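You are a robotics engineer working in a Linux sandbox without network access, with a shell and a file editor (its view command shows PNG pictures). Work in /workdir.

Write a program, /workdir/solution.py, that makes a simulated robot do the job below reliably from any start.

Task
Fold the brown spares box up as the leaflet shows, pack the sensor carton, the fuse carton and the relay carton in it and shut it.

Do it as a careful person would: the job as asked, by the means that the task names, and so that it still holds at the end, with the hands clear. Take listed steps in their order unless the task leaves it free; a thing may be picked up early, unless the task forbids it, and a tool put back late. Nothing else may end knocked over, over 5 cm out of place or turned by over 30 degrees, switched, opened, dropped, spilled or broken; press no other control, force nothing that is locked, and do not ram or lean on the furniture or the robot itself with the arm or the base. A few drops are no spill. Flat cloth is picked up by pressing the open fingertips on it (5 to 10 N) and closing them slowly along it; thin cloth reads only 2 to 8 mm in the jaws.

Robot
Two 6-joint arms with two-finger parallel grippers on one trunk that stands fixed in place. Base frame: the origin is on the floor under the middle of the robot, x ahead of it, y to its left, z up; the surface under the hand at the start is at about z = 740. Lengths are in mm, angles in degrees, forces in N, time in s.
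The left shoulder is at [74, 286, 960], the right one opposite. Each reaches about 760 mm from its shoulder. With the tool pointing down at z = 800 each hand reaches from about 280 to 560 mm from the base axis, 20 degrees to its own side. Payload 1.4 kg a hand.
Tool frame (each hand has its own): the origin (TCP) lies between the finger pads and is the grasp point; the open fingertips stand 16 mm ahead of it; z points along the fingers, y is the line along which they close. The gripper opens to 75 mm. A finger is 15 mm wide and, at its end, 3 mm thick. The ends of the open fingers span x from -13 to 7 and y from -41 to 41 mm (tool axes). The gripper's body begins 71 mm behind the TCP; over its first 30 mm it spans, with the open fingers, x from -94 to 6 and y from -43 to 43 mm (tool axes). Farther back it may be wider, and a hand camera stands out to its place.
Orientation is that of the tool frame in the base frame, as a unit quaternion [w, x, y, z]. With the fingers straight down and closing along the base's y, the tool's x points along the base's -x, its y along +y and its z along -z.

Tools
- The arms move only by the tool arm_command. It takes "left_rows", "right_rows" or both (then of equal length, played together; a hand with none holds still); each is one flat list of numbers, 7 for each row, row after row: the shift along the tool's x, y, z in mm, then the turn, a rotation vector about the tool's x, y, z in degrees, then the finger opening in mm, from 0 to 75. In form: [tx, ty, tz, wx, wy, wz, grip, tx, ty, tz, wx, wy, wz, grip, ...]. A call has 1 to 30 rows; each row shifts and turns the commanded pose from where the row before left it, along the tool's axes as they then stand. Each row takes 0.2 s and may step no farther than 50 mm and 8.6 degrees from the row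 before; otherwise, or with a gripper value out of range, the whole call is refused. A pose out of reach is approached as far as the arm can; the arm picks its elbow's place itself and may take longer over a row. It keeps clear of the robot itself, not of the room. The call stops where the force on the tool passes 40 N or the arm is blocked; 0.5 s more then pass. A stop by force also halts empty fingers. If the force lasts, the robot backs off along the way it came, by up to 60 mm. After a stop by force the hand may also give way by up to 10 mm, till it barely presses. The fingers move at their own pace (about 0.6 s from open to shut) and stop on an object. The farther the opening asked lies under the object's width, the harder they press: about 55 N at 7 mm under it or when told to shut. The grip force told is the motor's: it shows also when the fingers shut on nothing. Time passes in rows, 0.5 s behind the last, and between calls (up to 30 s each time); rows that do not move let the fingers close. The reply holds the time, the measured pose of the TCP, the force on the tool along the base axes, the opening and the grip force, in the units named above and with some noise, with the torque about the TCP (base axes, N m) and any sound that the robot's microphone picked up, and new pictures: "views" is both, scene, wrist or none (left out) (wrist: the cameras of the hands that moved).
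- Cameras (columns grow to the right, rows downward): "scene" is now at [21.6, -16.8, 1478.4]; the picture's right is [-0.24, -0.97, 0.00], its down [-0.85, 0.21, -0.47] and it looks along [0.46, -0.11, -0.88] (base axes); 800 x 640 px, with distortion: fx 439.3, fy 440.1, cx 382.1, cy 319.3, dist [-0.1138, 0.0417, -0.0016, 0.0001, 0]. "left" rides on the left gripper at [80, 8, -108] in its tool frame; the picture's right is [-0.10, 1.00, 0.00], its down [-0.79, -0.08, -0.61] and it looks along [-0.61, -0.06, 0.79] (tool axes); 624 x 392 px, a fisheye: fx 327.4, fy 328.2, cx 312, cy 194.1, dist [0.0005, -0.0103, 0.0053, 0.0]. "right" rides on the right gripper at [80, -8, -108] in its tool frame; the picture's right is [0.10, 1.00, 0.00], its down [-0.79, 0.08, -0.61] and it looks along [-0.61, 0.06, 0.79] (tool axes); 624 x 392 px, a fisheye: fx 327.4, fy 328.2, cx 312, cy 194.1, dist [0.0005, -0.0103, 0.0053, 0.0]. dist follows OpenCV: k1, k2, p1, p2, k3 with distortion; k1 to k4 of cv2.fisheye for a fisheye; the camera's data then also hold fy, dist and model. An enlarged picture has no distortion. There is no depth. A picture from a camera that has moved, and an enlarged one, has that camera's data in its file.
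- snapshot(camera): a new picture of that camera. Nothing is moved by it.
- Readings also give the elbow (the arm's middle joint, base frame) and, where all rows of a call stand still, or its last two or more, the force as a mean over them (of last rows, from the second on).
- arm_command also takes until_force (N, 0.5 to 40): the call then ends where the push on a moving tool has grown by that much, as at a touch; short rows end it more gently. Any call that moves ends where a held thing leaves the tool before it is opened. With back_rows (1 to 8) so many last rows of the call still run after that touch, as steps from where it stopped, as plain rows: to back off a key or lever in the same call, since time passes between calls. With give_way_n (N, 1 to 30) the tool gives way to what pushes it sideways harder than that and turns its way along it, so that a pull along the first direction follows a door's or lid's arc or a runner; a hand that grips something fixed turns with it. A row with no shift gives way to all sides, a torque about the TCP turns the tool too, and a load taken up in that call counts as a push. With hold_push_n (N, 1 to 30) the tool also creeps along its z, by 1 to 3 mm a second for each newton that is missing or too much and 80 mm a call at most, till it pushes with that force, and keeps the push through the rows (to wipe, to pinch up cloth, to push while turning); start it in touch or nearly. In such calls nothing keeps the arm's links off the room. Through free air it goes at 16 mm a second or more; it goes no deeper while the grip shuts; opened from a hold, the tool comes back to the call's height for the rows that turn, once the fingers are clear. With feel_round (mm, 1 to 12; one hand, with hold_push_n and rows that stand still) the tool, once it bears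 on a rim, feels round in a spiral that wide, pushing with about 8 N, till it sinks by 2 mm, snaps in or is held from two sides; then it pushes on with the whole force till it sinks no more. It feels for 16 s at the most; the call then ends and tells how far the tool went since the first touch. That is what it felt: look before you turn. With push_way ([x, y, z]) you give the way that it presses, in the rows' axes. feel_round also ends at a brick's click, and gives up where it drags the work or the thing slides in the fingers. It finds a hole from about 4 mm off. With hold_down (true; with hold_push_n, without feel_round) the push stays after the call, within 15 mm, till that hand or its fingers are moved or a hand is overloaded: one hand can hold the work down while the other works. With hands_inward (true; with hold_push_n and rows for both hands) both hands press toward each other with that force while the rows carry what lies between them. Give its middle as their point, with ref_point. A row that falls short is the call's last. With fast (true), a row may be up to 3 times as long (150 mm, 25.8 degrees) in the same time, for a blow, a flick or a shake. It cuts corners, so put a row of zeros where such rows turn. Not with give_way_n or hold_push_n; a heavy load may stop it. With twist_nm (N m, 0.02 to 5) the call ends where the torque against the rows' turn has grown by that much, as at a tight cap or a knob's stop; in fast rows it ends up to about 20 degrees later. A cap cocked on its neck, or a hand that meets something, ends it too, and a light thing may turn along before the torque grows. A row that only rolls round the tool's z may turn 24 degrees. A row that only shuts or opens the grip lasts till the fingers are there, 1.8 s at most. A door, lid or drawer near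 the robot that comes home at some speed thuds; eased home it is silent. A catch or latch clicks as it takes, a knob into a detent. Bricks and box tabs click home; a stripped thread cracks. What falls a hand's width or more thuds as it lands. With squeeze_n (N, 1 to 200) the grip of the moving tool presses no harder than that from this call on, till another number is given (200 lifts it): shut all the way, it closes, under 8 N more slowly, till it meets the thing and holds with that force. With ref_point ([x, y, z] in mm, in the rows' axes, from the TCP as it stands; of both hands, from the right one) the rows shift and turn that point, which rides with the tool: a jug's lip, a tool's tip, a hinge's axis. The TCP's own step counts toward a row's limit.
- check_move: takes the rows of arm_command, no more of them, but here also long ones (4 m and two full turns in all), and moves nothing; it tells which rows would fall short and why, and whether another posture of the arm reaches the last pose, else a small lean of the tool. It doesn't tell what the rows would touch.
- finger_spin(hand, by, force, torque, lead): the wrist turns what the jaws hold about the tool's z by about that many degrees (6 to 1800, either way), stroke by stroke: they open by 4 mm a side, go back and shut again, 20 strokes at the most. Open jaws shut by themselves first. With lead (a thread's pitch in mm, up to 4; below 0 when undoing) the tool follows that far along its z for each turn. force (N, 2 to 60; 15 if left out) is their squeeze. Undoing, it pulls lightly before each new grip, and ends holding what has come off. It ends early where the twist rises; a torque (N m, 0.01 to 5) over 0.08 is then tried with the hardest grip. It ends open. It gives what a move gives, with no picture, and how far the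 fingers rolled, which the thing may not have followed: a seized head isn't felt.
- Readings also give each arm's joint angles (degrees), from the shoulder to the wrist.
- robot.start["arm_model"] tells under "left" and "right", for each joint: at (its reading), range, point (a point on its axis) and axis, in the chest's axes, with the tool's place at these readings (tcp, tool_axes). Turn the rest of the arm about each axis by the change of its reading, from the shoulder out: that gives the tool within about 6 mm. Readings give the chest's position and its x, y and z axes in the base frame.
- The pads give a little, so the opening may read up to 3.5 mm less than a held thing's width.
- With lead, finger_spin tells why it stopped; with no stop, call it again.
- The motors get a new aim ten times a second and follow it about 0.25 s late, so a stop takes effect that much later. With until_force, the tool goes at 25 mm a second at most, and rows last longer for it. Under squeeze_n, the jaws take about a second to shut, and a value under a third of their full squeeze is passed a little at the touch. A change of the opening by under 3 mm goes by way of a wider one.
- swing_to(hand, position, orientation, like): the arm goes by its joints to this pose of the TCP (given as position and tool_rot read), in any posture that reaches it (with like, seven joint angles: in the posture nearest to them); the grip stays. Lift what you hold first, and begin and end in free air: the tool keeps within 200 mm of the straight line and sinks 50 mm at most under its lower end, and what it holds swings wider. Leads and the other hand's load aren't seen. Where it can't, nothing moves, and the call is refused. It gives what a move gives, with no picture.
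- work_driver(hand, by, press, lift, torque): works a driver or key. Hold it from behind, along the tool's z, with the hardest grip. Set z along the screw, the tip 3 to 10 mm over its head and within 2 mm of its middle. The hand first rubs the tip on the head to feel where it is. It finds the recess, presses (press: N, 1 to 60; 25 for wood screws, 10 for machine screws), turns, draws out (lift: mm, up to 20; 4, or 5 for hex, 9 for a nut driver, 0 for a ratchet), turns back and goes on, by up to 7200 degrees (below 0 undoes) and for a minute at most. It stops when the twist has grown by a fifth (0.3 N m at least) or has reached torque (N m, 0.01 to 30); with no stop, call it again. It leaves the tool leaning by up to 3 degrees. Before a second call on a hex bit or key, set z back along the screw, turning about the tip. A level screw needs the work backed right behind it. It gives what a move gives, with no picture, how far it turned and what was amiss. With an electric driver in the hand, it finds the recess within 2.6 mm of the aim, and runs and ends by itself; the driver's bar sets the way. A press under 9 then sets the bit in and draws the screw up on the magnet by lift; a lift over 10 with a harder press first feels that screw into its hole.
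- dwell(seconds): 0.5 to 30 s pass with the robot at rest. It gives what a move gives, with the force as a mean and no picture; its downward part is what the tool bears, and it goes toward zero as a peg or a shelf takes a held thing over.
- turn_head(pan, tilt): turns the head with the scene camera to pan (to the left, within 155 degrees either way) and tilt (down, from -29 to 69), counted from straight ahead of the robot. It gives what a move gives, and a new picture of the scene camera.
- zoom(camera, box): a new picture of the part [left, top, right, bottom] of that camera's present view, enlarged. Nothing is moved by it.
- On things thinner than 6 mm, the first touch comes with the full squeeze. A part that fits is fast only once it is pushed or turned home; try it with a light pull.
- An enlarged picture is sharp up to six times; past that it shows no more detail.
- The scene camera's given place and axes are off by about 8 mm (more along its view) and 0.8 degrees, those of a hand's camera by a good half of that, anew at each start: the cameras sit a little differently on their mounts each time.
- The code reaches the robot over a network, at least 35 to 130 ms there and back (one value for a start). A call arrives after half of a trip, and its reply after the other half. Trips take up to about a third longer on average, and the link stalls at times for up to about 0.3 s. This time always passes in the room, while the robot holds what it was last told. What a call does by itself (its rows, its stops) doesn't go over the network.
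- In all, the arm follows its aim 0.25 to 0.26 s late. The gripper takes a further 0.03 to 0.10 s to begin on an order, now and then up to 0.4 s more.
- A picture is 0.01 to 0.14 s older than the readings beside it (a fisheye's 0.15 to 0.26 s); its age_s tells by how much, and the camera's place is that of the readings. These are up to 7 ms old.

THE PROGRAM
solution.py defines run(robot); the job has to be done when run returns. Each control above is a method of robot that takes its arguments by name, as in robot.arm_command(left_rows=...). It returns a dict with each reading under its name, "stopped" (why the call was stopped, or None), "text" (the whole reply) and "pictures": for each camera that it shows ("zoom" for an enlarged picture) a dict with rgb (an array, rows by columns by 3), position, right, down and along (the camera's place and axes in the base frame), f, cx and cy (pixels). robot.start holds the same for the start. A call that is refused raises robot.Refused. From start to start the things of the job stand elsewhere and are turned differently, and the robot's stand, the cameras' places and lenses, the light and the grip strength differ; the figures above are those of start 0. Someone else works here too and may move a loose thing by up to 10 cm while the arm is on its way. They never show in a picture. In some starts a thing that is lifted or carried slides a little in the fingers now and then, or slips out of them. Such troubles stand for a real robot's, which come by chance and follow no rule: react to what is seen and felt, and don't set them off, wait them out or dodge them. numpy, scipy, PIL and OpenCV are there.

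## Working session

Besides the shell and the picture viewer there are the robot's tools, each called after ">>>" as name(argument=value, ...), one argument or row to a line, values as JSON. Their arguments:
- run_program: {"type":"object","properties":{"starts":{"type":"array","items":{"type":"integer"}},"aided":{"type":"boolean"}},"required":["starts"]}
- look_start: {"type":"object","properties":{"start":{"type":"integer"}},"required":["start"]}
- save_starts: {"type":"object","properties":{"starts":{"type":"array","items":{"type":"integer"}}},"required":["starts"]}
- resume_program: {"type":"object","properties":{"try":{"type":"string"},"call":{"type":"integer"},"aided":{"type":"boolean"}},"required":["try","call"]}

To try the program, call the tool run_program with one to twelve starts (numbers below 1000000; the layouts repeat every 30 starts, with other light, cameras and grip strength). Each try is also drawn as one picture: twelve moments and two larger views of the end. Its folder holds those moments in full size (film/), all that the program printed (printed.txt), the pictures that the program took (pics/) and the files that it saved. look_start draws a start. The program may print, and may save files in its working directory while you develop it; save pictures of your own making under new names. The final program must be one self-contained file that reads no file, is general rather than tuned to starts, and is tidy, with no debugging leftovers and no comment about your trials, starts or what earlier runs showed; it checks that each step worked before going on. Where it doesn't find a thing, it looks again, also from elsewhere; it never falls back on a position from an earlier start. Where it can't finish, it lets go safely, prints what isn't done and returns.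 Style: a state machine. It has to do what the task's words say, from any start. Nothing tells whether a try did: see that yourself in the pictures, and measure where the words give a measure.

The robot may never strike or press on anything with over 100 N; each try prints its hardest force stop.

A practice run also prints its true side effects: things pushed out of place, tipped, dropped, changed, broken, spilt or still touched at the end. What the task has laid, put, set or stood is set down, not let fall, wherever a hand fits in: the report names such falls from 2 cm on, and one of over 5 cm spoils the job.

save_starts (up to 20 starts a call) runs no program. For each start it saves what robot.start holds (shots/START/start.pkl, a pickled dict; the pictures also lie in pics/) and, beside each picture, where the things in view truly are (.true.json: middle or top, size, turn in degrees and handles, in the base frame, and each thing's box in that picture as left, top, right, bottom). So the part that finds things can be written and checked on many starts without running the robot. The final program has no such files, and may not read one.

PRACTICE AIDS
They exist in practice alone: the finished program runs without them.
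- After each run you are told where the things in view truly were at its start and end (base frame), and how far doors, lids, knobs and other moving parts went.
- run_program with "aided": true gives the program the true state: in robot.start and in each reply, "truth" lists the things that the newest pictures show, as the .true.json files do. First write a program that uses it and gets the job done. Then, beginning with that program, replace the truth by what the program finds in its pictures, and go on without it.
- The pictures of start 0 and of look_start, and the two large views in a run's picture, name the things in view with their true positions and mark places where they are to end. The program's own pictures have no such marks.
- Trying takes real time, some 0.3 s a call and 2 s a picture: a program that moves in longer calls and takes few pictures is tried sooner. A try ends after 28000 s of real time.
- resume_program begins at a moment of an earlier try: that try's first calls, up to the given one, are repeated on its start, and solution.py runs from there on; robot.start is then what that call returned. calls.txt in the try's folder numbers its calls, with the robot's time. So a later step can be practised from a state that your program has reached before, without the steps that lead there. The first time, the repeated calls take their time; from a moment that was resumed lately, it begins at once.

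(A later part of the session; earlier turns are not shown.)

```bash
cd /workdir && cat p4.py
```

```text
# --------------------------------------------------------------- the scene

ROBOT_FRAME = on_table((0, 0, 0))
LOOKOUTS = ((345, 240, 200), (200, 300, 230))
SOLID_HEIGHT = 40.0


def distances(mask):
    """For each cell of the plan, how far off the nearest cell of the mask is."""
    return CELL * cv2.distanceTransform(np.uint8(mask == 0), cv2.DIST_L2, 5)


def least(layer, points):
    """The smallest value that a layer of the plan has under these points."""
    return sample(layer, cells(np.reshape(points, (-1, 3)))).min()


def carton_solid(name, place):
    return apply(on_table(place), carton_corners(name))


class Scene:
    """What is known of the table and the things on it, and the looks that tell it."""

    def __init__(self, robot, hands):
        self.robot, self.hands = robot, hands
        self.head_fix = np.eye(4)
        self.box, self.cartons = Box.flat(), {}
        self.overview = self.view = None
        self.table = self.obstacles = self.front = None
        self.folding_spot = self.wing_spot = None

    def head_view(self, picture):
        return View(picture, self.head_fix @ camera_frame(picture))

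    def hand_view(self, side):
        arm, reply = self.hands.arms[side], self.hands.reply
        return View(reply['pictures'][arm.name], arm.true_pose(reply) @ arm.mount)

    def wide_view(self):
        return self.head_view(self.robot.snapshot(camera='scene')['pictures']['scene'])

    def close_view(self, box):
        half = np.array([152, 122])
        middle = self.overview.project(apply(box.frame, (0, 50, 0)))
        middle = np.clip(middle, half, self.overview.evidence.shape[::-1] - half)
        corners = np.r_[middle - half, middle + half].astype(int).tolist()
        return self.head_view(self.robot.zoom(camera='scene', box=corners)['pictures']['zoom'])

    def stand_back(self, lookout=LOOKOUTS[0], **options):
        self.hands.both([Way(lookout, pointing(90), 75), STILL], ROBOT_FRAME, **options)

    def stand_by(self, box):
        """Bring the hands to where they hide nothing of the box."""
        corners = apply(np.linalg.inv(ROBOT_FRAME), np.vstack(box.solids()))
        ahead, height = np.clip(box['x'] - 20, 330, 390), max(110, corners[:, 2].max() + 40)
        self.hands.follow({side: [mirror(Way(
            (np.clip((side * corners[:, 0]).max() + 70, 130, 380), ahead, height),
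            pointing(90, 25, 180)), side)] for side in SIDES}, ROBOT_FRAME)

    def survey(self, attempt):
        """Find the blank, the table, the cartons and whatever else stands there."""
        self.stand_back(LOOKOUTS[attempt % len(LOOKOUTS)])
        picture = self.robot.turn_head(pan=0, tilt=61 - 3 * attempt)['pictures']['scene']
        self.overview = self.view = self.head_view(picture)
        self.box = self.view.search_box(self.box)
        if self.view.agreement(self.box) < 0.6:
            raise Trouble('the blank is not in view')
        self.calibrate([self.robot.start])
        seen, self.table = self.view.table_top()
        self.front = PLAN[self.table & (np.abs(PLAN[..., 1]) < 50), 0].min()
        self.find_cartons(CARTONS, self.view)
        things = self.box.solids() + [carton_solid(*item) for item in self.cartons.items()]
        free = np.uint8(seen) | cv2.dilate(self.view.shadow(things), disc(9))
        free = cv2.morphologyEx(free, cv2.MORPH_CLOSE, disc(11))
        self.obstacles = (free == 0) & (PLAN[..., 0] > np.maximum(430, 1.15 * np.abs(PLAN[..., 1])))
        self.folding_spot = self.clear_spot(400, 380, 112, [(300, 110), (215, 160), (150, 290)])
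        self.wing_spot = self.clear_spot(325, 295, 35, [(310, 280)])

    def calibrate(self, replies):
        """Bring the head camera and both arms into accord over the flat blank.
        Returns how many of its pictures the less successful hand could use."""
        view, arms, to_box = self.view, self.hands.arms.values(), np.linalg.inv(self.box.frame)
        result = view.align(lambda values: to_box @ view.camera @ twist(values), HEAD_SPREAD, (5, 3))
        if not result:
            raise Trouble("the blank's outline is not clear")
        for arm in arms:
            calibrate_mount(arm, [reply['pictures'][arm.name] for reply in [self.robot.start, *replies]])
        matched = min([calibrate_arm(arm, self.box, replies) for arm in arms])
        shift = (ARM_SAG[6:] - np.mean([arm.base_error for arm in arms], 0)) * [1, 1, 0]
        for arm in arms:
            arm.base_error = arm.base_error + shift
            arm.settle(self.hands.reply)
        self.box = self.box.moved(self.box.place + shift)
        view.camera = frame(origin=shift) @ view.camera @ twist(result[0])
        self.head_fix = view.camera @ np.linalg.inv(camera_frame(view.lens))
        return matched

    def look(self, hinges=None, expected=None):
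        """Measure the box's place and the given hinges. It is either as
        expected, or as it was, or else it is searched for."""
        guesses = [expected, self.box] if expected else [self.box]
        self.stand_by(guesses[0])
        if self.measure(guesses, hinges):
            return
        self.stand_back()
        view = self.wide_view()
        if not self.measure([view.search_box(guess) for guess in guesses], hinges):
            raise Trouble('the box does not look as it should')

    def measure(self, guesses, hinges):
        self.view = self.close_view(guesses[0])
        box = max((self.view.fit_box(guess, hinges) for guess in guesses),
                  key=lambda fitted: self.view.card_score(fitted.solids()))
        if self.view.agreement(box) < 0.86:
            return False
        self.box = box
        return True

    def is_tilted(self, side):
        """Whether the blank is raised on this side, over the other side's crease."""
        view = self.close_view(self.box)
        scores = {angle: view.card_score(self.box.changed({('side', -side): angle}).solids(
            about(-side * HALF_WIDTH * X, -side * Y, angle))) for angle in range(0, 50, 5)}
        return max(scores, key=scores.get) >= 30

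    def viewpoints(self, first):
        yield first or self.wide_view()
        for lookout in LOOKOUTS:
            self.stand_back(lookout, views='wrist')
            yield self.wide_view()
            yield from map(self.hand_view, SIDES)

    def find_cartons(self, names, first=None):
        missing = set(names)
        for view in self.viewpoints(first):
            for name in sorted(missing):
                place = view.find_carton(name, self.table)
                if place is not None:
                    self.cartons[name] = place
                    missing.remove(name)
            if not missing:
                return
        raise Trouble(f'the {" and the ".join(sorted(missing))} carton cannot be found')

    def room(self, solids=()):
        """For each cell of the plan, the distance to the obstacles and these solids."""
        return distances(self.obstacles | paint(PLAN.shape[:2], map(cells, solids)))

    def clear_spot(self, wish, nearest, margin, zones):
        """A place for the box, `wish` ahead of the robot if it can be and `margin` behind
        the table's edge, where the zones (their reach to the left and ahead) are free."""
        wish, nearest = np.maximum((wish, nearest), self.front + margin)

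        def cost(spot):
            ahead, left, _ = (PLAN[self.obstacles] - spot).T
            depth = max(np.min([wide - left, far - ahead, left + 150], 0).max(initial=0)
                        for wide, far in zones)
            return 3 * depth + np.hypot(spot[0] - wish, spot[1])

        return min((np.array([x, y, 0]) for x in np.linspace(nearest, wish, 6)
                    for y in range(-80, 1, 10)), key=cost)

    def is_packed(self, name):
        """Whether the last look shows the carton lying on the floor of the box."""
        inside = paint(PLAN.shape[:2], [cells(self.box.solids()[0])])
        place = self.view.find_carton(name, inside, CARD)
        if place is None:
            return False
        corners = apply(np.linalg.inv(self.box.frame), carton_solid(name, place))
        return bool((np.abs(corners[:, :2]) < [HALF_WIDTH + 2, HALF_DEPTH - 3]).all())


# -------------------------------------------------------- moving the cartons

SLOTS = {'sensor': -57, 'fuse': 2, 'relay': 59}
LANE = 305.0


def in_the_way(scene, solid):
    """Whether a carton lies in the lane that the box and the hands need, or
    too near the robot to be packed from there."""
    right = min(scene.folding_spot[1] + 25, scene.wing_spot[1] + 25, 0) - LANE
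    return (solid[:, 1].max() > right and solid[:, 1].min() < LANE - 20) or solid[:, 0].mean() < 295


def parking_place(scene, name):
    """A free place on the table for a carton, beside the lane."""
    others = [carton_solid(*item) for item in scene.cartons.items() if item[0] != name]
    room, edge, fixtures = scene.room(others + scene.box.solids()), distances(~scene.table), scene.room()
    side = np.sign(scene.cartons[name][1])
    offset = next(y for y in range(300, 500, 5)
                  if not in_the_way(scene, carton_solid(name, (400, side * (y - 22), 0))))

    def cost(place):
        solid = carton_solid(name, place)
        lacks = (20 - least(edge, solid), 45 - least(room, solid), 100 - least(fixtures, solid))
        return np.maximum(lacks, 0) @ [30, 20, 5] + abs(place[0] - 360) + 2 * abs(place[1])

    return min(((x, side * (offset + y), 0) for x in range(340, 521, 10) for y in range(0, 91, 15)), key=cost)


def choose_grasp(scene, arm, place):
    """The carton's frame and the tool's axes in it for the handiest grasp, if there is one."""
    room, options = scene.room(), []
    for yaw in (place[2], place[2] + 180):
        work = on_table((*place[:2], yaw))
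        for lean in range(-25, 31, 5):
            tip, axes, *_ = carried(Way(5 * Z, pointing(90, lean)), work)
            if arm.nearest_joints(tip, axes, 7) is not None:
                crowding = max(0, 30 - least(room, apply(frame(axes, tip), HAND_CORNERS)))
                outward = abs(wrap(yaw + 20 * np.sign(arm.shoulder[1])))
                askew = arm.joints_for(tip, axes) is None
                options.append((abs(lean - 10) + outward / 4 + crowding + 12 * askew, work, pointing(90, lean)))
    return min(options, key=lambda option: option[0])[1:] if options else None


def hover(hands, scene, name, side):
    """Hold the open hand over a carton and measure its place with the hand's camera."""
    arm = hands.arms[side]
    for _ in range(4):
        place = scene.cartons[name]
        work, axes = choose_grasp(scene, arm, place) or (on_table((*place[:2], 0)), pointing(90, 35))
        hands.follow({side: [Way(z * Z, axes, 75) for z in (90, 62)] + [STILL]}, work, views='wrist')
        near = np.linalg.norm(PLAN[..., :2] - place[:2], axis=-1) < 170
        found = scene.hand_view(side).find_carton(name, near & scene.table)
        if found is None:
            raise Trouble(f'the {name} carton is not under the hand')
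        scene.cartons[name] = found
        if np.linalg.norm((found - place)[:2]) < 20 and abs(wrap(found[2] - place[2], 180)) < 15:
            return
    raise Trouble(f'the {name} carton does not keep its place')


def pull_nearer(hands, scene, name, side):
    """Press a fingertip on a carton that is too far off to grasp, and draw it in."""
    start = np.array([*scene.cartons[name][:2], TABLE + CARTONS[name][2]])
    way = (np.array([400, -330 * side, 0]) - start) * [1, 1, 0]
    way /= np.linalg.norm(way)
    start, axes = start - 4 * way, pointing(0, 30)
    hands.follow({side: press(start, axes, 6, 40)})
    hands.follow({side: [Way(start + by * way, axes, 0, 2.5 * way - 6 * Z) for by in span(0, 130, 8)]
                  + lift_off(start + 130 * way, axes, 60)})


def move_carton(hands, scene, name, goal, height):
    """Carry a carton to the place `goal`, passing just before it at this height."""
    side = LEFT if scene.cartons[name][1] > 0 else RIGHT
    arm, width = hands.arms[side], CARTONS[name][0]
    hover(hands, scene, name, side)
    grasp = choose_grasp(scene, arm, scene.cartons[name])
    if grasp is None:
        pull_nearer(hands, scene, name, side)
        return
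    work, axes = grasp
    wide, tight, loose = width + 24, width - 6, width + 10
    hands.follow({side: [Way(z * Z, axes, wide) for z in (55, 35, 22, 12, 4, -3)]
                  + [STILL, Way(-3 * Z, axes, width + 8), Way(-3 * Z, axes, tight), STILL, STILL]}, work)
    if hands.squeeze(side) < HOLDING:
        raise Trouble(f'the fingers missed the {name} carton')
    hands.laden = side
    hands.follow({side: [Way(z * Z, axes, tight) for z in (15, SOLID_HEIGHT)]}, work)
    gate = np.clip(apply(np.linalg.inv(on_table(goal)), arm.way.tip), -190, 190) * X
    hands.follow({side: [Way(gate + height * Z, axes, tight), Way(height * Z, axes, tight), STILL]
                  + [Way(z * Z, axes, tight) for z in span(height, -2, 9)] + [STILL]}, on_table(goal))
    hands.laden = None
    hands.follow({side: [Way(-2 * Z, axes, loose), STILL, STILL]
                  + [Way(z * Z, axes, loose) for z in (12, 30, 90)]}, on_table(goal))
```

```bash
cd /workdir && cat p5.py
```

```text
# ------------------------------------------------------------ folding moves
# Each is written for the right hand leading, in the box frame unless it says otherwise.

HOLDER = pointing(90, 28, 0)
BLANK_MIDDLE = 58 * Y
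ROLLED = {'front': 90, 'top': 90, 'inner': 90,
          **{key: 90 for side in SIDES for key in (('side', side), ('ear', side, FRONT))}}


def press(point, axes, force, top):
    """Come down on a point from `top` above it and press on it."""
    return ([Way(point + z * Z, axes) for z in (top, 14, 8, 3, 0)]
            + [Way(point, axes, 0, -push * Z) for push in (min(4, force), force)])


def lift_off(point, axes, top):
    return [Way(point, axes), Way(point + top * Z, axes)]


def pinch(point, axes, shut=0):
    """Come down astride a wall and grip it."""
    return ([Way(point + z * Z, axes, 40) for z in (70, 25, 0)]
            + [STILL, Way(point, axes, 20), Way(point, axes, shut), STILL])


def unpinch(point, axes, shut=0, top=70):
    return [Way(point, axes, shut), STILL, Way(point, axes, shut + 30), STILL,
            Way(point + top * Z, axes, shut + 30)]


def through(keys, steps):
    """Rows of numbers that run through the keys, changing by less than `steps` each."""
    keys = np.array(keys, float)
    return [row for start, end in zip(keys, keys[1:])
            for row in np.linspace(start, end, int(np.abs((end - start) / steps).max()) + 2)[1:]]


def plan_slide(scene, goal):
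    """The blank's frames on a way to `goal` that keeps clear of other things,
    as far as one stroke of the hands can turn it."""
    start, angle = scene.box.place, wrap(goal[2] - scene.box['yaw'])
    first, last = (apply(on_table(place), BLANK_MIDDLE) for place in (start, goal))
    room = scene.room([carton_solid(*item) for item in scene.cartons.items()])

    def frames(detour, end=1.0, count=16):
        return [on_table((*(first + (last - first) * part + 4 * part * (1 - part) * detour)[:2],
                          start[2] + angle * part)) @ frame(origin=-BLANK_MIDDLE)
                for part in np.linspace(0, end, count)]

    def cost(detour):
        lacks = [max(0, 25 - least(room, apply(step, EDGE_POINTS)),
                     scene.front + 80 - apply(step, BLANK_MIDDLE)[0]) for step in frames(detour)]
        return 2 * sum(lacks) + np.linalg.norm(detour)

    detour = min((np.array([x, y, 0]) for x in range(-80, 41, 20) for y in range(-80, 81, 20)), key=cost)
    share = 1 / max(1, np.ceil(abs(angle) / 66))
    length = np.linalg.norm(last - first) + 3 * np.linalg.norm(detour)
    return frames(detour, share, 3 + int(share * max(length / 12, abs(angle) / 5))), angle * share


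def slide_blank(hands, scene, goal):
    """Drag the flat blank toward `goal` with a fingertip of each hand; returns where to."""
    steps, angle = plan_slide(scene, goal)
    along = np.clip(apply(np.linalg.inv(steps[0]), (420, 0, TABLE))[1], -45, 70)
    across = steps[0][:3, :3].T @ heading(-90 - angle / 2)
    down, slide, up = {}, {}, {}
    for side in SIDES:
        axes = pointing(0, 15, 40 * side)
        track = [apply(step, along * Y + 80 * side * across + CARD * Z) for step in steps]
        ways = [(end - start) / (np.linalg.norm(end - start) + 0.2) for start, end in zip(track, track[1:])]
        down[side] = press(track[0], axes, 10, 70)
        slide[side] = [Way(point + 9 * way, axes, 0, 5 * way - 10 * Z) for point, way in zip(track[1:], ways)]
        up[side] = [Way(track[-1], axes, 0, -10 * Z)] + lift_off(track[-1], axes, 60)
    for paths in (down, slide, up):
        hands.follow(paths)
    return (*steps[-1][:2, 3], scene.box['yaw'] + angle)


def view_blank(hands, box, attempt):
    """Pictures of the flat blank from both hands in two working postures."""
    replies = []
    for point, axes in (((136, 88, 40), pointing(85, 14, 135)), ((110, 7, 40), pointing(90, 33, 180))):
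        path = [Way(point + (z + 12 * attempt) * Z, axes, 75) for z in (45, 15, 0)]
        hands.both(path + [STILL, STILL], box.frame, views='wrist')
        replies.append(hands.reply)
    return replies


def crease_by_edge(hands, scene, side, grip, lean, force):
    """Hold the other side flat and raise the whole blank by friction on this side's edge."""
    play = hands.player(scene.box.frame, side)
    hold, axes = np.array([-120, 35, CARD]), turn(Y, lean) @ turn(X, 2) @ pointing(90)

    def pad(x, z, inward=0, down=0):
        return touching((x, 35, z), axes, grip, -grip / 2 * Y, (-inward, 0, -down))

    def arc(angle, push=force, radius=237):
        (cos, sin), lift = cos_sin(angle), min(angle / 5, 2)
        return pad(radius * cos - HALF_WIDTH, radius * sin, push * cos + lift * sin, push * sin - lift * cos)

    play([pad(SIDE_EDGE + 14, z) for z in (40, 15, 8, 3, 0)]
         + [pad(SIDE_EDGE + x, 0, push, 6) for x, push in
            ((13, 0), (9, 1), (4, 2), (0, 3), (-3, 8), (-4, 12), (-4, force))],
         [Way(hold + z * Z, HOLDER) for z in (37, 12, 0)]
         + [Way(hold, HOLDER, 0, (push, 0, -26)) for push in (0, 5)])
    play([pad(SIDE_EDGE - 4, 0, force, down) for down in span(6, 0, 1)]
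         + [arc(angle) for angle in [*span(0, 3, 0.5), *span(3, 17, 0.8), *span(17, 42, 1)]])
    raised = scene.is_tilted(side)
    descent = [arc(angle) for angle in span(42, 4, 2)] + [arc(3, 6), arc(3, 0, 250)] if raised else []
    play(descent + [pad(SIDE_EDGE + 10, 60)], [STILL] * (len(descent) - 2) + lift_off(hold, HOLDER, 40))
    return raised


def crease_from_below(hands, scene, side):
    """Hold the other side flat and raise the whole blank with a finger under this side."""
    play = hands.player(scene.box.frame, side)
    hold, axes = np.array([-120, 35, CARD]), pointing(90, 35, 180)

    def arc(angle):
        cos, sin = cos_sin(angle)
        return Way((226 * cos - HALF_WIDTH, 35, 226 * sin), axes)

    play(press((155, 35, 0), axes, 4, 30), press(hold, HOLDER, 20, 30))
    play([Way((x, 35, 0), axes, 0, -4 * Z) for x in span(155, 124, 5)]
         + [arc(angle) for angle in [0, *span(0, 6, 1), *span(6, 42, 2.5)]])
    raised = scene.is_tilted(side)
    descent = [arc(angle) for angle in span(42, 3, 4)]
    play(descent + [Way((150, 35, 8), axes), Way((160, 35, 40), axes)],
         [STILL] * len(descent) + lift_off(hold, HOLDER, 40))
    return raised


def raise_side(hands, box, side):
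    """Slip a finger under a side and bend it so far over that it springs back upright."""
    play = hands.player(box.frame, side)
    hold, flat = np.array([-15, 10, CARD]), pointing(90, 50, 180)

    def arc(angle, inward, onward):
        cos, sin = cos_sin(angle)
        return Way((HALF_WIDTH + 29 * cos + 3 * sin, 10, max(0, 1.5 + 29 * sin - 3 * cos)),
                   pointing(90, np.interp(angle, [20, 100], [50, 33]), 180), 0,
                   (-inward * cos - onward * sin, 0, onward * cos - inward * sin))

    play(press((155, 10, 0), flat, 3, 40), press(hold, HOLDER, 25, 60))
    play([Way((x, 10, 0), flat, 0, -3 * Z) for x in span(155, 132, 4)]
         + [Way((132, 10, 0), flat, 0, (-push, 0, -2)) for push in span(0, 5, 1)]
         + [arc(angle, np.interp(angle, [20, 70], [5, 0]), np.interp(angle, [4, 25], [0, 6]))
            for angle in span(0, 70, 4)])
    play([arc(angle, 0, np.interp(angle, [90, 160], [7, 20])) for angle in span(70, 160, 6)])
    hands.wait(6)
    play([arc(angle, 0, np.interp(angle, [90, 160], [0, 11])) for angle in span(160, 70, 14)]
         + [Way((130, 10, 70), None)])
    play(helper=lift_off(hold, HOLDER, 70))


def fold_ears(hands, box, side, ends, attempt):
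    """Sweep ears inward with a rising fingertip, far enough that they stay square."""
    play = hands.player(box.frame, side)
    hold = np.array([-35, 20, CARD])
    play([Way((135, 60, 80), pointing(85, 14, 135))], press(hold, HOLDER, 22, 70))
    for end in ends:
        axes, spot, top = ((pointing(85, 14, 135), 5 * X, 156) if end == BACK
                           else (pointing(225, 4, 135), -4 * X, 152))

        def arc(angle, z=None):
            (cos, sin), radius = cos_sin(angle), np.interp(angle, [0, 150], [38, 31])
            point = (105 - radius * sin + 5 * cos, end * (68.2 + radius * cos + 5 * sin),
                     z or np.interp(angle, [40, 150], [10, 25]))
            return touching(point, axes, 0, spot)

        start, top = min(box['ear', side, end] - 25, 30), top + 4 * attempt
        play([arc(start, 65), arc(start, 30), arc(start)]
             + [arc(angle) for angle in span(start, top, 9)] + [STILL] * 8)
        play([arc(angle) for angle in span(top, 60, 18)] + [arc(60, 65)])
    play([Way((130, 0, 90), pointing(120))], lift_off(hold, HOLDER, 70))


def crease_wall(hands, box, end, angle, goal):
    """Hold the front or back wall flat, tip the tray over it by a side, and set it at `goal`."""
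    play = hands.player(box.frame)
    wall, axes = np.array([HALF_WIDTH, 9 - 9 * end, 18]), pointing(90, 8 + 16 * end)
    hold, holder = np.array([-15, 94 * end - 3, CARD]), turn(X, 2 + 6 * end) @ pointing(0, 36)

    def tipped(by):
        return carried(Way(wall, axes, 0, -Z * min(by / 4, 5) * (end == BACK)),
                       about(np.array([0, HALF_DEPTH * end, CARD / 2]), -end * X, by))

    play(pinch(wall, axes), press(hold, holder, 24, 70))
    play([tipped(by) for by in span(0, angle, 3)] + [STILL] * 5)
    play(helper=lift_off(hold, holder, 20) + [Way((-70, 110 * end, 40), holder),
                                              Way((-140, 120 * end, 90), pointing(50, 20, 0))])
    play([tipped(by) for by in span(angle, 0, 4)])
    hands.follow({RIGHT: unpinch(wall, axes)}, on_table(goal))


def square_sides(hands, box, attempt):
    """Nudge both sides inward past upright."""
    axes, inner = pointing(90, 25, 180), 100 - 3 * attempt
    hands.both([Way((128, -25, 75), axes)] + [Way((x, -25, 28), axes) for x in span(130, inner, 5)]
               + [Way((inner, -25, 28), axes, 0, -push * X) for push in span(0, 4, 1)] + [STILL] * 8
               + [Way((125, -25, z), axes) for z in (28, 80)], box.frame)


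def roll_front(hands, box, goal):
    """Push the front wall up, roll the inner wall over the ears with the opening
    jaws, squeeze the two together and set the box at `goal`."""
    play = hands.player(box.frame)
    hold, holder = np.array([-35, 12, CARD]), pointing(90, 28, 10)
    axes, wall = turn(Y, 18) @ pointing(180, 2, 90), np.array([35, -68, 14])
    low = np.clip(84 * cos_sin(box['front'])[1] - 19, 3, 18)

    def path(*keys):
        return [touching((35, y, z), axes, grip, -grip / 2 * Y, (0, onward, -down))
                for y, z, grip, onward, down in through(keys, 3.5)]

    play([Way((35, -166, z), axes) for z in (90, low)], press(hold, holder, 28, 70))
    play(path((-166, low, 0, 0, 0), (-140, low + 2, 0, 0, 0), (-128, 28, 0, 2, 0), (-112, 43, 0, 3, 0),
              (-95, 56, 0, 3, 0), (-73, 65, 0, 3, 0)))
    play(path((-73, 67, 0, 3, 0), (-63, 68, 12, 8, 1), (-54, 66, 24, 9, 4), (-45, 60, 36, 7, 8),
              (-40, 52, 48, 3, 11), (-39, 44, 48, 0, 12)))
    play(path((-39, 44, 48, 0, 12), (-41, 36, 48, -2, 12), (-46, 28, 48, -4, 13)))
    play(path((-46, 28, 48, -4, 13), (-50, 21, 40, -5, 14), (-54, 15, 26, -5, 14)))
    play(path((-54, 15, 26, -5, 14), (-63, 14, 10, 0, 6)) + [Way(wall, axes, 0, -6 * Z)] * 4)
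    play(helper=lift_off(hold, holder, 70) + [Way((-150, 20, 90), holder)])
    hands.follow({RIGHT: [Way(wall, axes)] + unpinch(wall, axes, 6)}, on_table(goal))


def seat_tabs(hands, box, x):
    """Press on top of the front wall so that its tabs snap into the floor."""
    point, axes = np.array([x, -69, WALL_TOP]), pointing(90, 10, 180)
    hands.follow({RIGHT: press(point, axes, 25, 50) + [STILL] * 6 + lift_off(point, axes, 50)}, box.frame)


def bend_lid_tab(play, y, hold_x, pitch, strength):
    """Hold the lid down and bend the tab whose hinge lies at x = 97 up and over."""
    hold, holder = np.array([hold_x, y - 8, CARD]), turn(X, pitch / 2) @ pointing(90, 44, 0)

    def finger(x, z, lean=52, inward=0, up=0):
        axes = turn(X, np.interp(lean, [-25, 30], [pitch, 5])) @ pointing(90, lean, 180)
        return Way((x, y, z), axes, 0, strength * np.array([-inward, 0, up]))

    def path(*keys):
        return [finger(*row) for row in through(keys, [3, 3, 6, 1, 1.5])]

    play([finger(150, 80), finger(150, 20)] + [finger(x, 9) for x in span(150, 112, 8)]
         + [finger(111, z) for z in (6, 3, 0)] + [finger(111, 0, 52, 2, -3)],
         [Way(hold + z * Z, holder) for z in (90, 60)])
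    play(helper=[Way(hold + z * Z, holder, 0, -push * Z) for z, push in (
        (42, 0), (33, 0), (25, 0), (19, 2), (13, 5), (7, 8), (3, 11), (0, 14), (0, 18), (0, 22), (0, 28))])
    play(path((111, 0, 52, 2, -3), (113, 7, 52, 5, 4), (111, 15, 50, 8, 5), (106, 17, 42, 10, 3)),
         [Way(hold, holder, 0, (12 * (strength - 1) * part, 0, -28)) for part in span(0, 1, 0.08)])
    play(path((106, 17, 42, 10, 3), (100, 9, 12, 11, 0)) + [STILL] * 4)
    play([finger(104, 10, 12, 4), finger(135, 15, 12), finger(140, 90, 12)])
    play(helper=[Way(hold + z * Z, holder) for z in (0, 12, 27, 90)] + [Way((-130, y - 60, 100), holder)])


def flatten_wing(hands, box, side, attempt):
    """Stand one finger on the lid and close the other over the raised wing."""
    play = hands.player(box.frame, side)

    def jaws(z, grip, lean=-3, inward=0, down=0):
        axes = turn(X, np.interp(lean, [-25, 30], [24, 5])) @ pointing(90, lean, 180)
        return touching((48, 188, z), axes, grip, grip / 2 * Y, (-inward, 0, -down))

    def closing(grip):
        return jaws(3, grip, np.interp(grip, [26, 34, 42, 52, 68, 75], [-7, -18, -23, -21, -5, -3]),
                    np.interp(grip, [28, 40, 55, 72], [2, 7, 7, 2]), 28)

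    play([jaws(z, 75) for z in (95, 50, 40, 30, 22, 16, 11, 7, 3)] + [jaws(3, 75, down=push) for push in (4, 28)])
    play([closing(grip) for grip in span(75, 47, 3.2)])
    play([closing(grip) for grip in span(47, 26, 3.2)])
    hands.wait(4 + 4 * attempt)
    play([jaws(3, 28, -10, down=14), jaws(3, 40, -17, down=8), jaws(3, 60, -15)]
         + [jaws(z, 75, -12) for z in (5, 20, 35, 90)])


def carry_by_side(hands, box, goal):
    """The left hand takes the box by its left side and sets it at `goal`."""
    wall, axes = np.array([-HALF_WIDTH, -15, 18]), turn(X, 8) @ pointing(90)
    hands.follow({LEFT: pinch(wall, axes)}, box.frame)
    hands.follow({LEFT: [Way(wall + 3 * Z, axes)] + unpinch(wall, axes)}, on_table(goal))


def carry_by_front(hands, box, goal):
    """The right hand takes the box by its front wall and slides it to `goal`."""
    wall, axes = np.array([0, -68, 18]), pointing(180, 12)
    hands.follow({RIGHT: pinch(wall, axes, 2)}, box.frame)
    hands.follow({RIGHT: unpinch(wall, axes, 2, 190)}, on_table(goal))


def sideways(box, shift=0):
    """The box frame turned so that x points toward the lid."""
    return box.frame @ frame(turn(Z, 90), shift * Y)


def lid_point(angle, along, outside, back=None):
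    """In the sideways frame, a point by the lid when that has turned by `angle` in all."""
    back = min(angle, 90) if back is None else back
    lid = panel_frames({'back': back, 'lid': angle - back})['lid']
    _, y, z = apply(lid, (0, LID_HINGE + along, CARD / 2 - outside))
    return np.array([y, 0, z])


def raise_lid(hands, box):
    """Lift the lid from below until the back wall stands against the ears."""
    play = hands.player(sideways(box))
    hold = np.array([-12, -20, CARD])

    def under(angle, push=2.5):
        cos, sin = cos_sin(angle)
        return Way(lid_point(angle, np.interp(angle, [20, 70], [120, 105]), 3),
                   pointing(90, np.interp(angle, [30, 120], [62, 20]), 180), 0,
                   np.array([-sin, 0, cos]) * push * (angle >= 14))

    play([Way(point, under(0).axes) for point in ((290, 0, 90), (285, 0, 22), (260, 0, 18))] + [under(7)],
         press(hold, HOLDER, 24, 80))
    play([under(angle) for angle in span(7, 108, 3)] + [STILL] * 15)
    play([under(angle, 0) for angle in span(108, 50, 8)] + [Way((240, 0, 150), None)])
    play(helper=lift_off(hold, HOLDER, 70))


def lower_lid(hands, box):
    """Hook the gripper's sloping edge behind the lid and bring it down to the front wall."""
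    play = hands.player(sideways(box))
    start, backstop = box['back'] + box['lid'], pointing(90, 35, 0)

    def hook(angle, above=0):
        lean = np.interp(angle, [70, 115, 140, 156], [-8, 2, 18, 44])
        cos, sin = cos_sin(min(48 + lean, 180 - angle))
        part = np.interp(angle, [start, max(118, start + 20)], [0, 1])
        edge = lid_point(angle, LID_LENGTH, 2, box['back'] + (90 - box['back']) * part)
        tip = edge + np.interp(angle, [130, 156], [45, 68]) * np.array([cos, 0, -sin]) + (4, 0, above)
        return Way(tip, pointing(np.interp(angle, [140, 156], [180, 100]), lean, 180), 0,
                   -4 * part * np.array([sin, 0, cos]))

    play([hook(start, above) for above in (65, 30, 10)],
         [Way((-100, 0, 70), backstop)] + press((-80, 0, 0), backstop, 12, 30))
    play([hook(angle) for angle in span(start, 156, 3)])


def tuck_flap(hands, box):
    """The left hand takes the lid over with one finger and steers the flap behind
    the front wall with the other, while the right hand backs the box."""
    play = hands.player(sideways(box))
    stop, backstop = np.array([80, -12, 0]), pointing(90, 18, 180)
    rest, tucked = np.clip(box['flap'], 40, 70), 107

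    def astride(angle, flap, inward=0, down=0, above=0, wider=0):
        cos, sin = cos_sin(flap)
        on_lid = lid_point(angle, 100, 2)
        gap = on_lid - lid_point(angle, LID_LENGTH + 17 * cos + 1.5 * sin, 1.5 * cos - 17 * sin)
        grip, axes = np.linalg.norm(gap) + wider, pointing(90, np.degrees(np.arctan2(gap[2], gap[0])), 0)
        return touching(on_lid + above * Z, axes, grip, -grip / 2 * Y, (inward, 0, -down))

    def backing(part):
        return Way(stop, backstop, 0, (-14 * part, 0, -20))

    play(helper=[Way((-82, 0, 2), None), Way((-125, 0, 40), None), Way((-115, 0, 115), pointing(90, 15, 0))]
         + [astride(160, rest, 0, down, above, 12) for above, down in ((40, 0), (15, 0), (7, 1), (0, 3))])
    play([Way((45, 0, 85), None)]
         + [Way(stop + (x, 0, z), backstop) for x, z in ((25, 70), (18, 20), (12, 6), (6, 5), (0, 4), (0, 0))]
         + [backing(0)])
    rising, easing = span(0, 1, 0.07), span(1, 0, 0.2)
    play([STILL] * 3 + [backing(part) for part in rising],
         [astride(160, rest, 0, 3, 0, wider) for wider in (8, 4, 0)]
         + [astride(160 + 3 * part, rest + (tucked - rest) * part, 16 * part, 3 + 2 * part) for part in rising])
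    play(helper=[astride(angle, tucked, 16, 5) for angle in span(163, 171, 1)])
    play([backing(part) for part in easing],
         [astride(171, tucked, 16 * part, 5, 0, 8 * (1 - part)) for part in easing])
    play(helper=[lid_press(angle, push) for angle, push in ((174, 6), (177, 10), (180, 14))] + [STILL] * 2)
    play([Way(stop + (x, 0, z), backstop) for x, z in ((0, 0), (8, 4), (40, 60))])
    play(helper=[lid_press(180, 0, above) for above in (0, 10, 30, 60)])


def lid_press(angle, push, above=0):
    return touching(lid_point(angle, 104, 2) + above * Z, pointing(90, -8, 0), 40, -20 * Y, -push * Z)


def press_lid_home(hands, box):
    """Push down a lid whose flap is already behind the front wall."""
    start = box['back'] + box['lid']
    path = ([lid_press(start, 0, above) for above in (60, 20, 8, 0)]
            + [lid_press(start + (180 - start) * part, 18 * part) for part in span(0, 1, 0.15)] + [STILL] * 4
            + [lid_press(180, 0, above) for above in (0, 10, 30, 60)])
    hands.follow({LEFT: path}, sideways(box))
```

```bash
cd /workdir && cat p6.py; cat dev.py; cat mk.sh; cat cfg.json
```

```text
# -------------------------------------------------------- the state machine

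class State(Enum):
    SURVEY = 'finding the blank and the cartons'
    CLEAR = 'making room for the work'
    PLACE = 'laying the blank in front of the robot'
    CALIBRATE = 'measuring the hands against the blank'
    CREASE_SIDES = 'creasing the sides'
    RAISE_SIDES = 'raising the sides'
    FOLD_EARS = 'folding the ears in'
    CREASE_FRONT = 'creasing the front wall'
    ROLL_FRONT = 'raising the front wall and rolling it over the ears'
    LOCK_FRONT = 'locking the tabs'
    CREASE_BACK = 'creasing the back wall'
    FOLD_WINGS = "folding the lid's wings"
    FOLD_FLAP = "folding the lid's flap"
    RAISE_BACK = 'raising the back wall and the lid'
    PACK = 'packing the cartons'
    SHUT = 'shutting the lid'
    DONE = 'done'


FLAP_SPOT, SHUTTING_SPOT = np.array([390, 110, -91]), np.array([390, -20, -90])
EDGE_GRIPS = ((70, 8, 15), (70, 8, 15), (0, 12, 17), (0, 12, 17), (70, 6, 17), (70, 10, 13))
LID_LOW = {'back': (0, 36)}
LID_FREE = {'back': (0, 96), 'lid': (-6, 99)}


def side_hinges(side):
    return {('side', side): (0, 111), **{('ear', side, end): (-81, 120) for end in (BACK, FRONT)}}


class GiveUp(Exception):
    """A step has failed too often."""


class Job:
    """Each state's method returns the next state. It returns None after it has
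    acted, so that the same state tests the result."""

    def __init__(self, robot):
        self.hands = Hands(robot)
        self.scene = Scene(robot, self.hands)
        self.state, self.tries = State.SURVEY, Counter()
        self.creased = set()
        self.pending = None

    @property
    def box(self):
        return self.scene.box

    def attempt(self, action, limit):
        """Count a try at an action; returns how many went before."""
        self.tries[action] += 1
        if self.tries[action] > limit:
            raise GiveUp
        return self.tries[action] - 1

    def expect(self, hinges=None, place=None, angles=None):
        """Note what the coming move should change, for the look that follows it."""
        box = self.box.changed(angles or {})
        box = box if place is None else box.moved(place)
        self.pending = hinges, (box if box != self.box else None)

    def is_at(self, place, distance, angle):
        offset = self.box.place - place
        return np.hypot(*offset[:2]) < distance and abs(wrap(offset[2])) < angle

    def carry(self, move, goal):
        """Set the box elsewhere, with the hand that is not needed out of its way."""
        self.attempt(('carry', self.state), 5)
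        self.expect({'back': (0, 96)}, goal)
        idle = RIGHT if move is carry_by_side else LEFT
        self.hands.player(ROBOT_FRAME, idle)([Way((300, 330, 200), pointing(90, 20, 180))])
        move(self.hands, self.box, goal)

    def survey(self):
        self.scene.survey(self.attempt('survey', 3))
        return State.CLEAR

    def clear(self):
        scene = self.scene
        if self.tries['clear']:
            scene.stand_back()
            view = scene.wide_view()
            scene.box = view.search_box(self.box)
            scene.find_cartons(CARTONS, view)
        names = [name for name, place in scene.cartons.items() if in_the_way(scene, carton_solid(name, place))]
        if not names:
            return State.PLACE
        self.attempt('clear', 12)
        name = min(names, key=lambda name: scene.cartons[name][0])
        move_carton(self.hands, scene, name, parking_place(scene, name), SOLID_HEIGHT)
        return None

    def place(self):
        goal, slack = self.scene.folding_spot, 1 + self.tries['slide'] / 10
        if self.tries['slide'] and self.is_at(goal, 16 * slack, 5 * slack):
            return State.CALIBRATE
        self.attempt('slide', 10)
        self.expect()
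        if not self.is_at(goal, 16, 5):
            self.expect(place=slide_blank(self.hands, self.scene, goal))
        return None

    def calibrate(self):
        before = self.box.place
        replies = view_blank(self.hands, self.box, self.attempt('calibrate', 4))
        self.scene.look()
        if not self.is_at(before, 4, 2):
            return State.PLACE
        return State.CREASE_SIDES if self.scene.calibrate(replies) == len(replies) else None

    def crease_sides(self):
        if len(self.creased) == 2:
            return State.RAISE_SIDES
        if not self.creased and not self.is_at(self.scene.folding_spot, 40, 14):
            return State.PLACE
        self.expect()
        if self.creased:
            self.attempt('crease from below', 4)
            side, = self.creased
            raised = crease_from_below(self.hands, self.scene, side)
        else:
            attempt = self.attempt('crease by edge', 10)
            side = RIGHT if attempt % 2 else LEFT
            raised = crease_by_edge(self.hands, self.scene, side, *EDGE_GRIPS[attempt % len(EDGE_GRIPS)])
        if raised:
            self.creased.add(-side)
            self.box['side', -side] = 10
        else:
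            self.creased.clear()
        return None

    def raise_sides(self):
        for side in SIDES:
            if self.box['side', side] < 78:
                self.attempt(('side', side), 4)
                self.expect(side_hinges(side), angles={
                    ('side', side): 90, ('ear', side, BACK): -35, ('ear', side, FRONT): -35})
                return raise_side(self.hands, self.box, side)
        return State.FOLD_EARS

    def fold_ears(self):
        for side in SIDES:
            ends = [end for end in (BACK, FRONT) if self.box['ear', side, end] < 68]
            if ends:
                self.expect(side_hinges(side), angles={('ear', side, end): 80 for end in ends})
                return fold_ears(self.hands, self.box, side, ends, self.attempt(('ears', side), 4))
        return State.CREASE_FRONT

    def crease_front(self):
        if self.box['front'] > 15:
            return State.ROLL_FRONT
        self.attempt('crease front', 3)
        goal = self.scene.folding_spot
        self.expect({'front': (0, 45), **side_hinges(RIGHT), **side_hinges(LEFT)}, goal, {'front': 24})
        return crease_wall(self.hands, self.box, FRONT, 60, goal)

    def roll_front(self):
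        if self.box['front'] > 80:
            self.box.update(ROLLED)
            return State.LOCK_FRONT
        if min(self.box['side', side] for side in SIDES) < 86 - self.tries['square']:
            self.expect({('side', side): (60, 111) for side in SIDES})
            return square_sides(self.hands, self.box, self.attempt('square', 6))
        self.attempt('roll', 4)
        goal = (max(355, self.scene.front + 80), self.scene.folding_spot[1], 0)
        self.expect(dict.fromkeys(('front', 'top', 'inner'), (0, 93)), goal, ROLLED)
        self.hands.clicks = 0
        return roll_front(self.hands, self.box, goal)

    def lock_front(self):
        if self.box['front'] < 80:
            return State.ROLL_FRONT
        if self.tries['seat'] and self.hands.clicks >= 2:
            return State.CREASE_BACK
        self.expect({'front': (0, 93)})
        return seat_tabs(self.hands, self.box, (0, 55, -55)[self.attempt('seat', 6) % 3])

    def crease_back(self):
        for side in SIDES:
            ear = ('ear', side, BACK)
            if self.box[ear] < 85 - self.tries[ear]:
                self.expect({ear: (0, 120), **LID_LOW})
                return fold_ears(self.hands, self.box, side, [BACK], self.attempt(ear, 4))
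        if self.box['back'] > 8:
            return State.FOLD_WINGS
        goal = self.scene.wing_spot
        self.expect(LID_LOW, goal, {'back': 14})
        return crease_wall(self.hands, self.box, BACK, 38 + 4 * self.attempt('crease back', 4), goal)

    def fold_wings(self):
        for side in SIDES:
            wing = ('wing', side)
            if self.box[wing] > 86 - self.tries['flatten', side]:
                continue
            if not self.is_at(self.scene.wing_spot, 40, 12):
                return self.carry(carry_by_side, self.scene.wing_spot)
            self.expect({wing: (0, 129), **LID_LOW}, angles={wing: 80})
            if self.box[wing] > 45:
                return flatten_wing(self.hands, self.box, side, self.attempt(('flatten', side), 4))
            self.attempt(wing, 4)
            return bend_lid_tab(self.hands.player(self.box.frame, side), 188, 10, 24, 1.0)
        return State.FOLD_FLAP

    def fold_flap(self):
        if not self.is_at(FLAP_SPOT, 35, 10):
            return self.carry(carry_by_side, FLAP_SPOT)
        if self.box['flap'] > 38:
            return State.RAISE_BACK
        strength = 1.3 + 0.1 * self.attempt('flap', 4)
        self.expect({'flap': (0, 111), **LID_LOW}, angles={'flap': 50})
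        work = sideways(self.box, LID_HINGE + LID_LENGTH - LID_HALF_WIDTH)
        return bend_lid_tab(self.hands.player(work), -15, 62, 5, strength)

    def raise_back(self):
        if self.box['back'] + self.box['lid'] > 40:
            return State.PACK
        self.attempt('raise lid', 3)
        self.expect(LID_FREE, angles={'back': 46, 'lid': 10})
        return raise_lid(self.hands, self.box)

    def pack(self):
        names = [name for name in SLOTS if not self.scene.is_packed(name)]
        if not names:
            return State.SHUT
        goal = np.array([385, self.scene.folding_spot[1], 0])
        if not self.is_at(goal, 45, 15):
            return self.carry(carry_by_side if len(names) == len(SLOTS) else carry_by_front, goal)
        name = names[0]
        self.attempt(('pack', name), 6)
        self.expect()
        self.scene.find_cartons([name])
        slot = apply(self.box.frame, (SLOTS[name], 0, 0))
        return move_carton(self.hands, self.scene, name, (*slot[:2], self.box['yaw']), WALL_TOP + 14)

    def shut(self):
        angle = self.box['back'] + self.box['lid']
        if angle > 177:
            return State.DONE
        if angle > 165:
            self.attempt('press lid', 4)
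            self.expect(LID_FREE)
            return press_lid_home(self.hands, self.box)
        if not self.is_at(SHUTTING_SPOT, 35, 10):
            return self.carry(carry_by_front, SHUTTING_SPOT)
        self.attempt('shut', 4)
        self.expect(LID_FREE, angles={'back': 90, 'lid': 90, 'flap': 90})
        lower_lid(self.hands, self.box)
        self.box.update(back=55, lid=45)
        tuck_flap(self.hands, self.box)
        return self.hands.wait(3)

    def step(self):
        """Look at what the last move has done, then let the present state act."""
        try:
            if self.pending:
                self.scene.look(*self.pending)
                self.pending = None
            self.state = getattr(self, self.state.name.lower())() or self.state
        except Trouble as trouble:
            print(f'Trouble while {self.state.value}: {trouble}')
            self.recover()
            self.attempt(('trouble', self.state), 6)

    def recover(self):
        for _ in range(3):
            try:
                return self.hands.let_go()
            except Trouble as trouble:
                print(f'Trouble while letting go: {trouble}')
        raise GiveUp

    def run(self):
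        try:
            while self.state is not State.DONE:
                self.step()
            print('The box is folded, packed and shut.')
        except GiveUp:
            states = list(State)
            print('Not done:', '; '.join(state.value for state in states[states.index(self.state):-1]))


def run(robot):
    Job(robot).run()


# ---- development harness (not part of the final program)
import pickle as _pk, os as _os, json as _js, traceback as _tb
np.set_printoptions(precision=1,suppress=True,linewidth=200)
_KEYS={'FW':'front','WT':'top','IW':'inner','BW':'back','L':'lid','LF':'flap'}
for _n,_s in(('R',1),('L',-1)): _KEYS.update({_n+'S':('side',_s),_n+'FE':('ear',_s,-1),_n+'BE':('ear',_s,1),_n+'LW':('wing',_s)})
_CFG=_js.load(open('/workdir/cfg.json'))
def _log(*a): print(*a,file=open('log.txt','a'))
class _Spy:
    def __init__(s,r): s.r=r; s.start=r.start; s.Refused=r.Refused; s.n=0; s.ang={}; s.said={}; s.place=None; s.t=r.start.get('t',0); s.cart={}; s.job=None; s.see(r.start)
    def see(s,r):
        for t in r.get('truth') or []:
            n=t['name'].replace('brown spares box','').strip()
            if n=='': s.place=np.array([*t['centre'][:2],wrap(t['yaw']+90)]); s.tilt=t['tilt']
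            elif 'now' in t: s.ang[''.join(w[0] for w in n.split()).upper()]=t['now']
            elif 'carton' in n: s.cart[n[0]]=[int(x) for x in(*t['centre'],wrap(t['yaw']+90,180),t['tilt'])]
    def news(s):
        o=[f'{k}={v:.0f}' for k,v in s.ang.items() if abs(v-s.said.get(k,0))>1.9]+[f'{k}{v}' for k,v in s.cart.items() if v!=s.said.get(k)]
        s.said.update({k:v for k,v in s.ang.items() if abs(v-s.said.get(k,0))>1.9}); s.said.update(s.cart)
        if s.place is not None and str((s.place,s.tilt))!=s.said.get('p'): s.said['p']=str((s.place,s.tilt)); o.append(f'box{s.place.astype(int)} tilt{s.tilt}')
        return ' '.join(o)
    def __getattr__(s,name):
        def call(**k):
            if name=='arm_command' and s.job and s.job.state.name in _CFG.get('watch',{}) and 'views' not in k: k['views']=_CFG['watch'][s.job.state.name]
            s.n+=1; r=getattr(s.r,name)(**k); s.t=r.get('t',s.t); s.see(r); o=''
            if name=='arm_command' and s.job:
                B=np.linalg.inv(s.job.box.frame)
                for a in s.job.hands.arms.values():
                    if a.name+'_rows' in k:
                        p=a.true_pose(r)[:3,3]; o+=f" {a.name[0]}{apply(B,p).round().astype(int)} e{(B[:3,:3]@(p-a.way.tip)).round().astype(int)} F{(B[:3,:3]@r[a.name+'_force']).round().astype(int)} g{r[a.name+'_grip_width']:.0f}/{r[a.name+'_gripper_force']:.0f}"
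                o+=''.join(' !'+l[:200] for l in r['text'].split('\n') if l and not l.startswith(('t:','left_','right_','chest','head','stops so','left joints','right joints')))
            _log(f'  .{s.n} {name[:4]} t{s.t:.0f}',' '.join(o.split()),s.news()); return r
        return call
def run(robot):
    spy=_Spy(robot)
    if robot.start.get('t',1)>0:
        spy.n,start,d=_pk.load(open(_CFG['resume'],'rb')); spy.start=start; job=Job(spy)
        job.state=State[d['state']]; job.tries=Counter({(k[0],State[k[1][6:]]) if isinstance(k,tuple) and str(k[1]).startswith('State.') else k:v for k,v in d['tries'].items()})
        vars(job).update(d['job']); job.pending=d['pending'] and (d['pending'][0],d['pending'][1] and Box(d['pending'][1]))
        vars(job.hands).update(d['hands']); vars(job.scene).update(d['scene']); job.scene.box=Box(d['box'])
        for k,v in d['views'].items(): setattr(job.scene,k,View(*v))
        for k,a in job.hands.arms.items(): vars(a).update(d['arms'][k]); a.way=Way(*a.way)
        exec(_CFG.get('patch',''))
    else: job=Job(spy)
    spy.job=job; step=job.step; measure=job.scene.measure; attempt=job.attempt; cal=job.scene.calibrate; recover=job.recover
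    def _measure(guesses,hinges):
        ok=measure(guesses,hinges); b=job.box
        _log(' look',ok,f'{job.scene.view.agreement(b):.2f}',b.place.round(),'' if spy.place is None else (b.place-spy.place).round(),*[f'{k}={b[v]:.0f}/{spy.ang.get(k,-1):.0f}' for k,v in _KEYS.items() if v in (hinges or {})])
        _pk.dump(([dict(g) for g in guesses],hinges,job.scene.view.camera,dict(b),spy.ang,spy.place),open(f'look_{spy.n:03d}.pkl','wb')); return ok
    def _attempt(a,l): _log('==',job.state.name,a,job.tries[a],f't{spy.t:.0f} ck{spy.ck}'); return attempt(a,l)
    def _cal(r):
        m=cal(r); _log(' cal',m,*[(a.joint_error,a.base_error) for a in job.hands.arms.values()]); return m
    def _recover(): _log('!! TROUBLE',_tb.format_exc().strip().split('\n')[-1][:250]); return recover()
    def _step():
        sc=job.scene; spy.ck=spy.n
        if sc.overview and _CFG.get('ck',1):
            d=dict(state=job.state.name,tries={(k[0],str(k[1])) if isinstance(k,tuple) and isinstance(k[1],State) else k:v for k,v in job.tries.items()},
              job={k:v for k,v in vars(job).items() if k not in('hands','scene','state','tries','pending') and not callable(v)},pending=job.pending and (job.pending[0],job.pending[1] and dict(job.pending[1])),
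              hands={k:({a:b for a,b in v.items() if a!='pictures'} if k=='reply' else v) for k,v in vars(job.hands).items() if k not in('robot','arms')},box=dict(sc.box),
              scene={k:v for k,v in vars(sc).items() if k not in('robot','hands','box','overview','view') and not callable(v)},views={k:({**getattr(sc,k).lens,'rgb':np.uint8(getattr(sc,k).lens['rgb'])},getattr(sc,k).camera) for k in('overview','view')},
              arms={k:{**vars(a),'way':tuple(a.way)} for k,a in job.hands.arms.items()})
            st={**spy.start,'pictures':{k:v for k,v in spy.start['pictures'].items() if k!='scene'}}
            if not _os.path.exists(f'ck_{spy.n}.pkl'): _pk.dump((spy.n,st,d),open(f'ck_{spy.n}.pkl','wb'))
        if job.state.name in _CFG.get('stop',[]) or spy.t>_CFG.get('tmax',1e9): raise GiveUp
        step()
    job.step=_step; job.scene.measure=_measure; job.attempt=_attempt; job.scene.calibrate=_cal; job.recover=_recover
    job.run()
    print(job.state.name,f't{spy.t:.0f}',{str(k).replace("'",''):v for k,v in job.tries.items() if v>1})
#!/bin/sh
# ./mk.sh -> final solution.py ; ./mk.sh dev -> with harness
cd /workdir; python - "$1" <<'PY'
import sys
s='\n\n\n'.join(open(f'p{i}.py').read().strip('\n') for i in range(1,7))+'\n'
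open('final.py','w').write(s)
open('solution.py','w').write(s+(open('dev.py').read() if sys.argv[1]=='dev' else ''))
PY
{"stop":["RAISE_SIDES"],"tmax":260}
```

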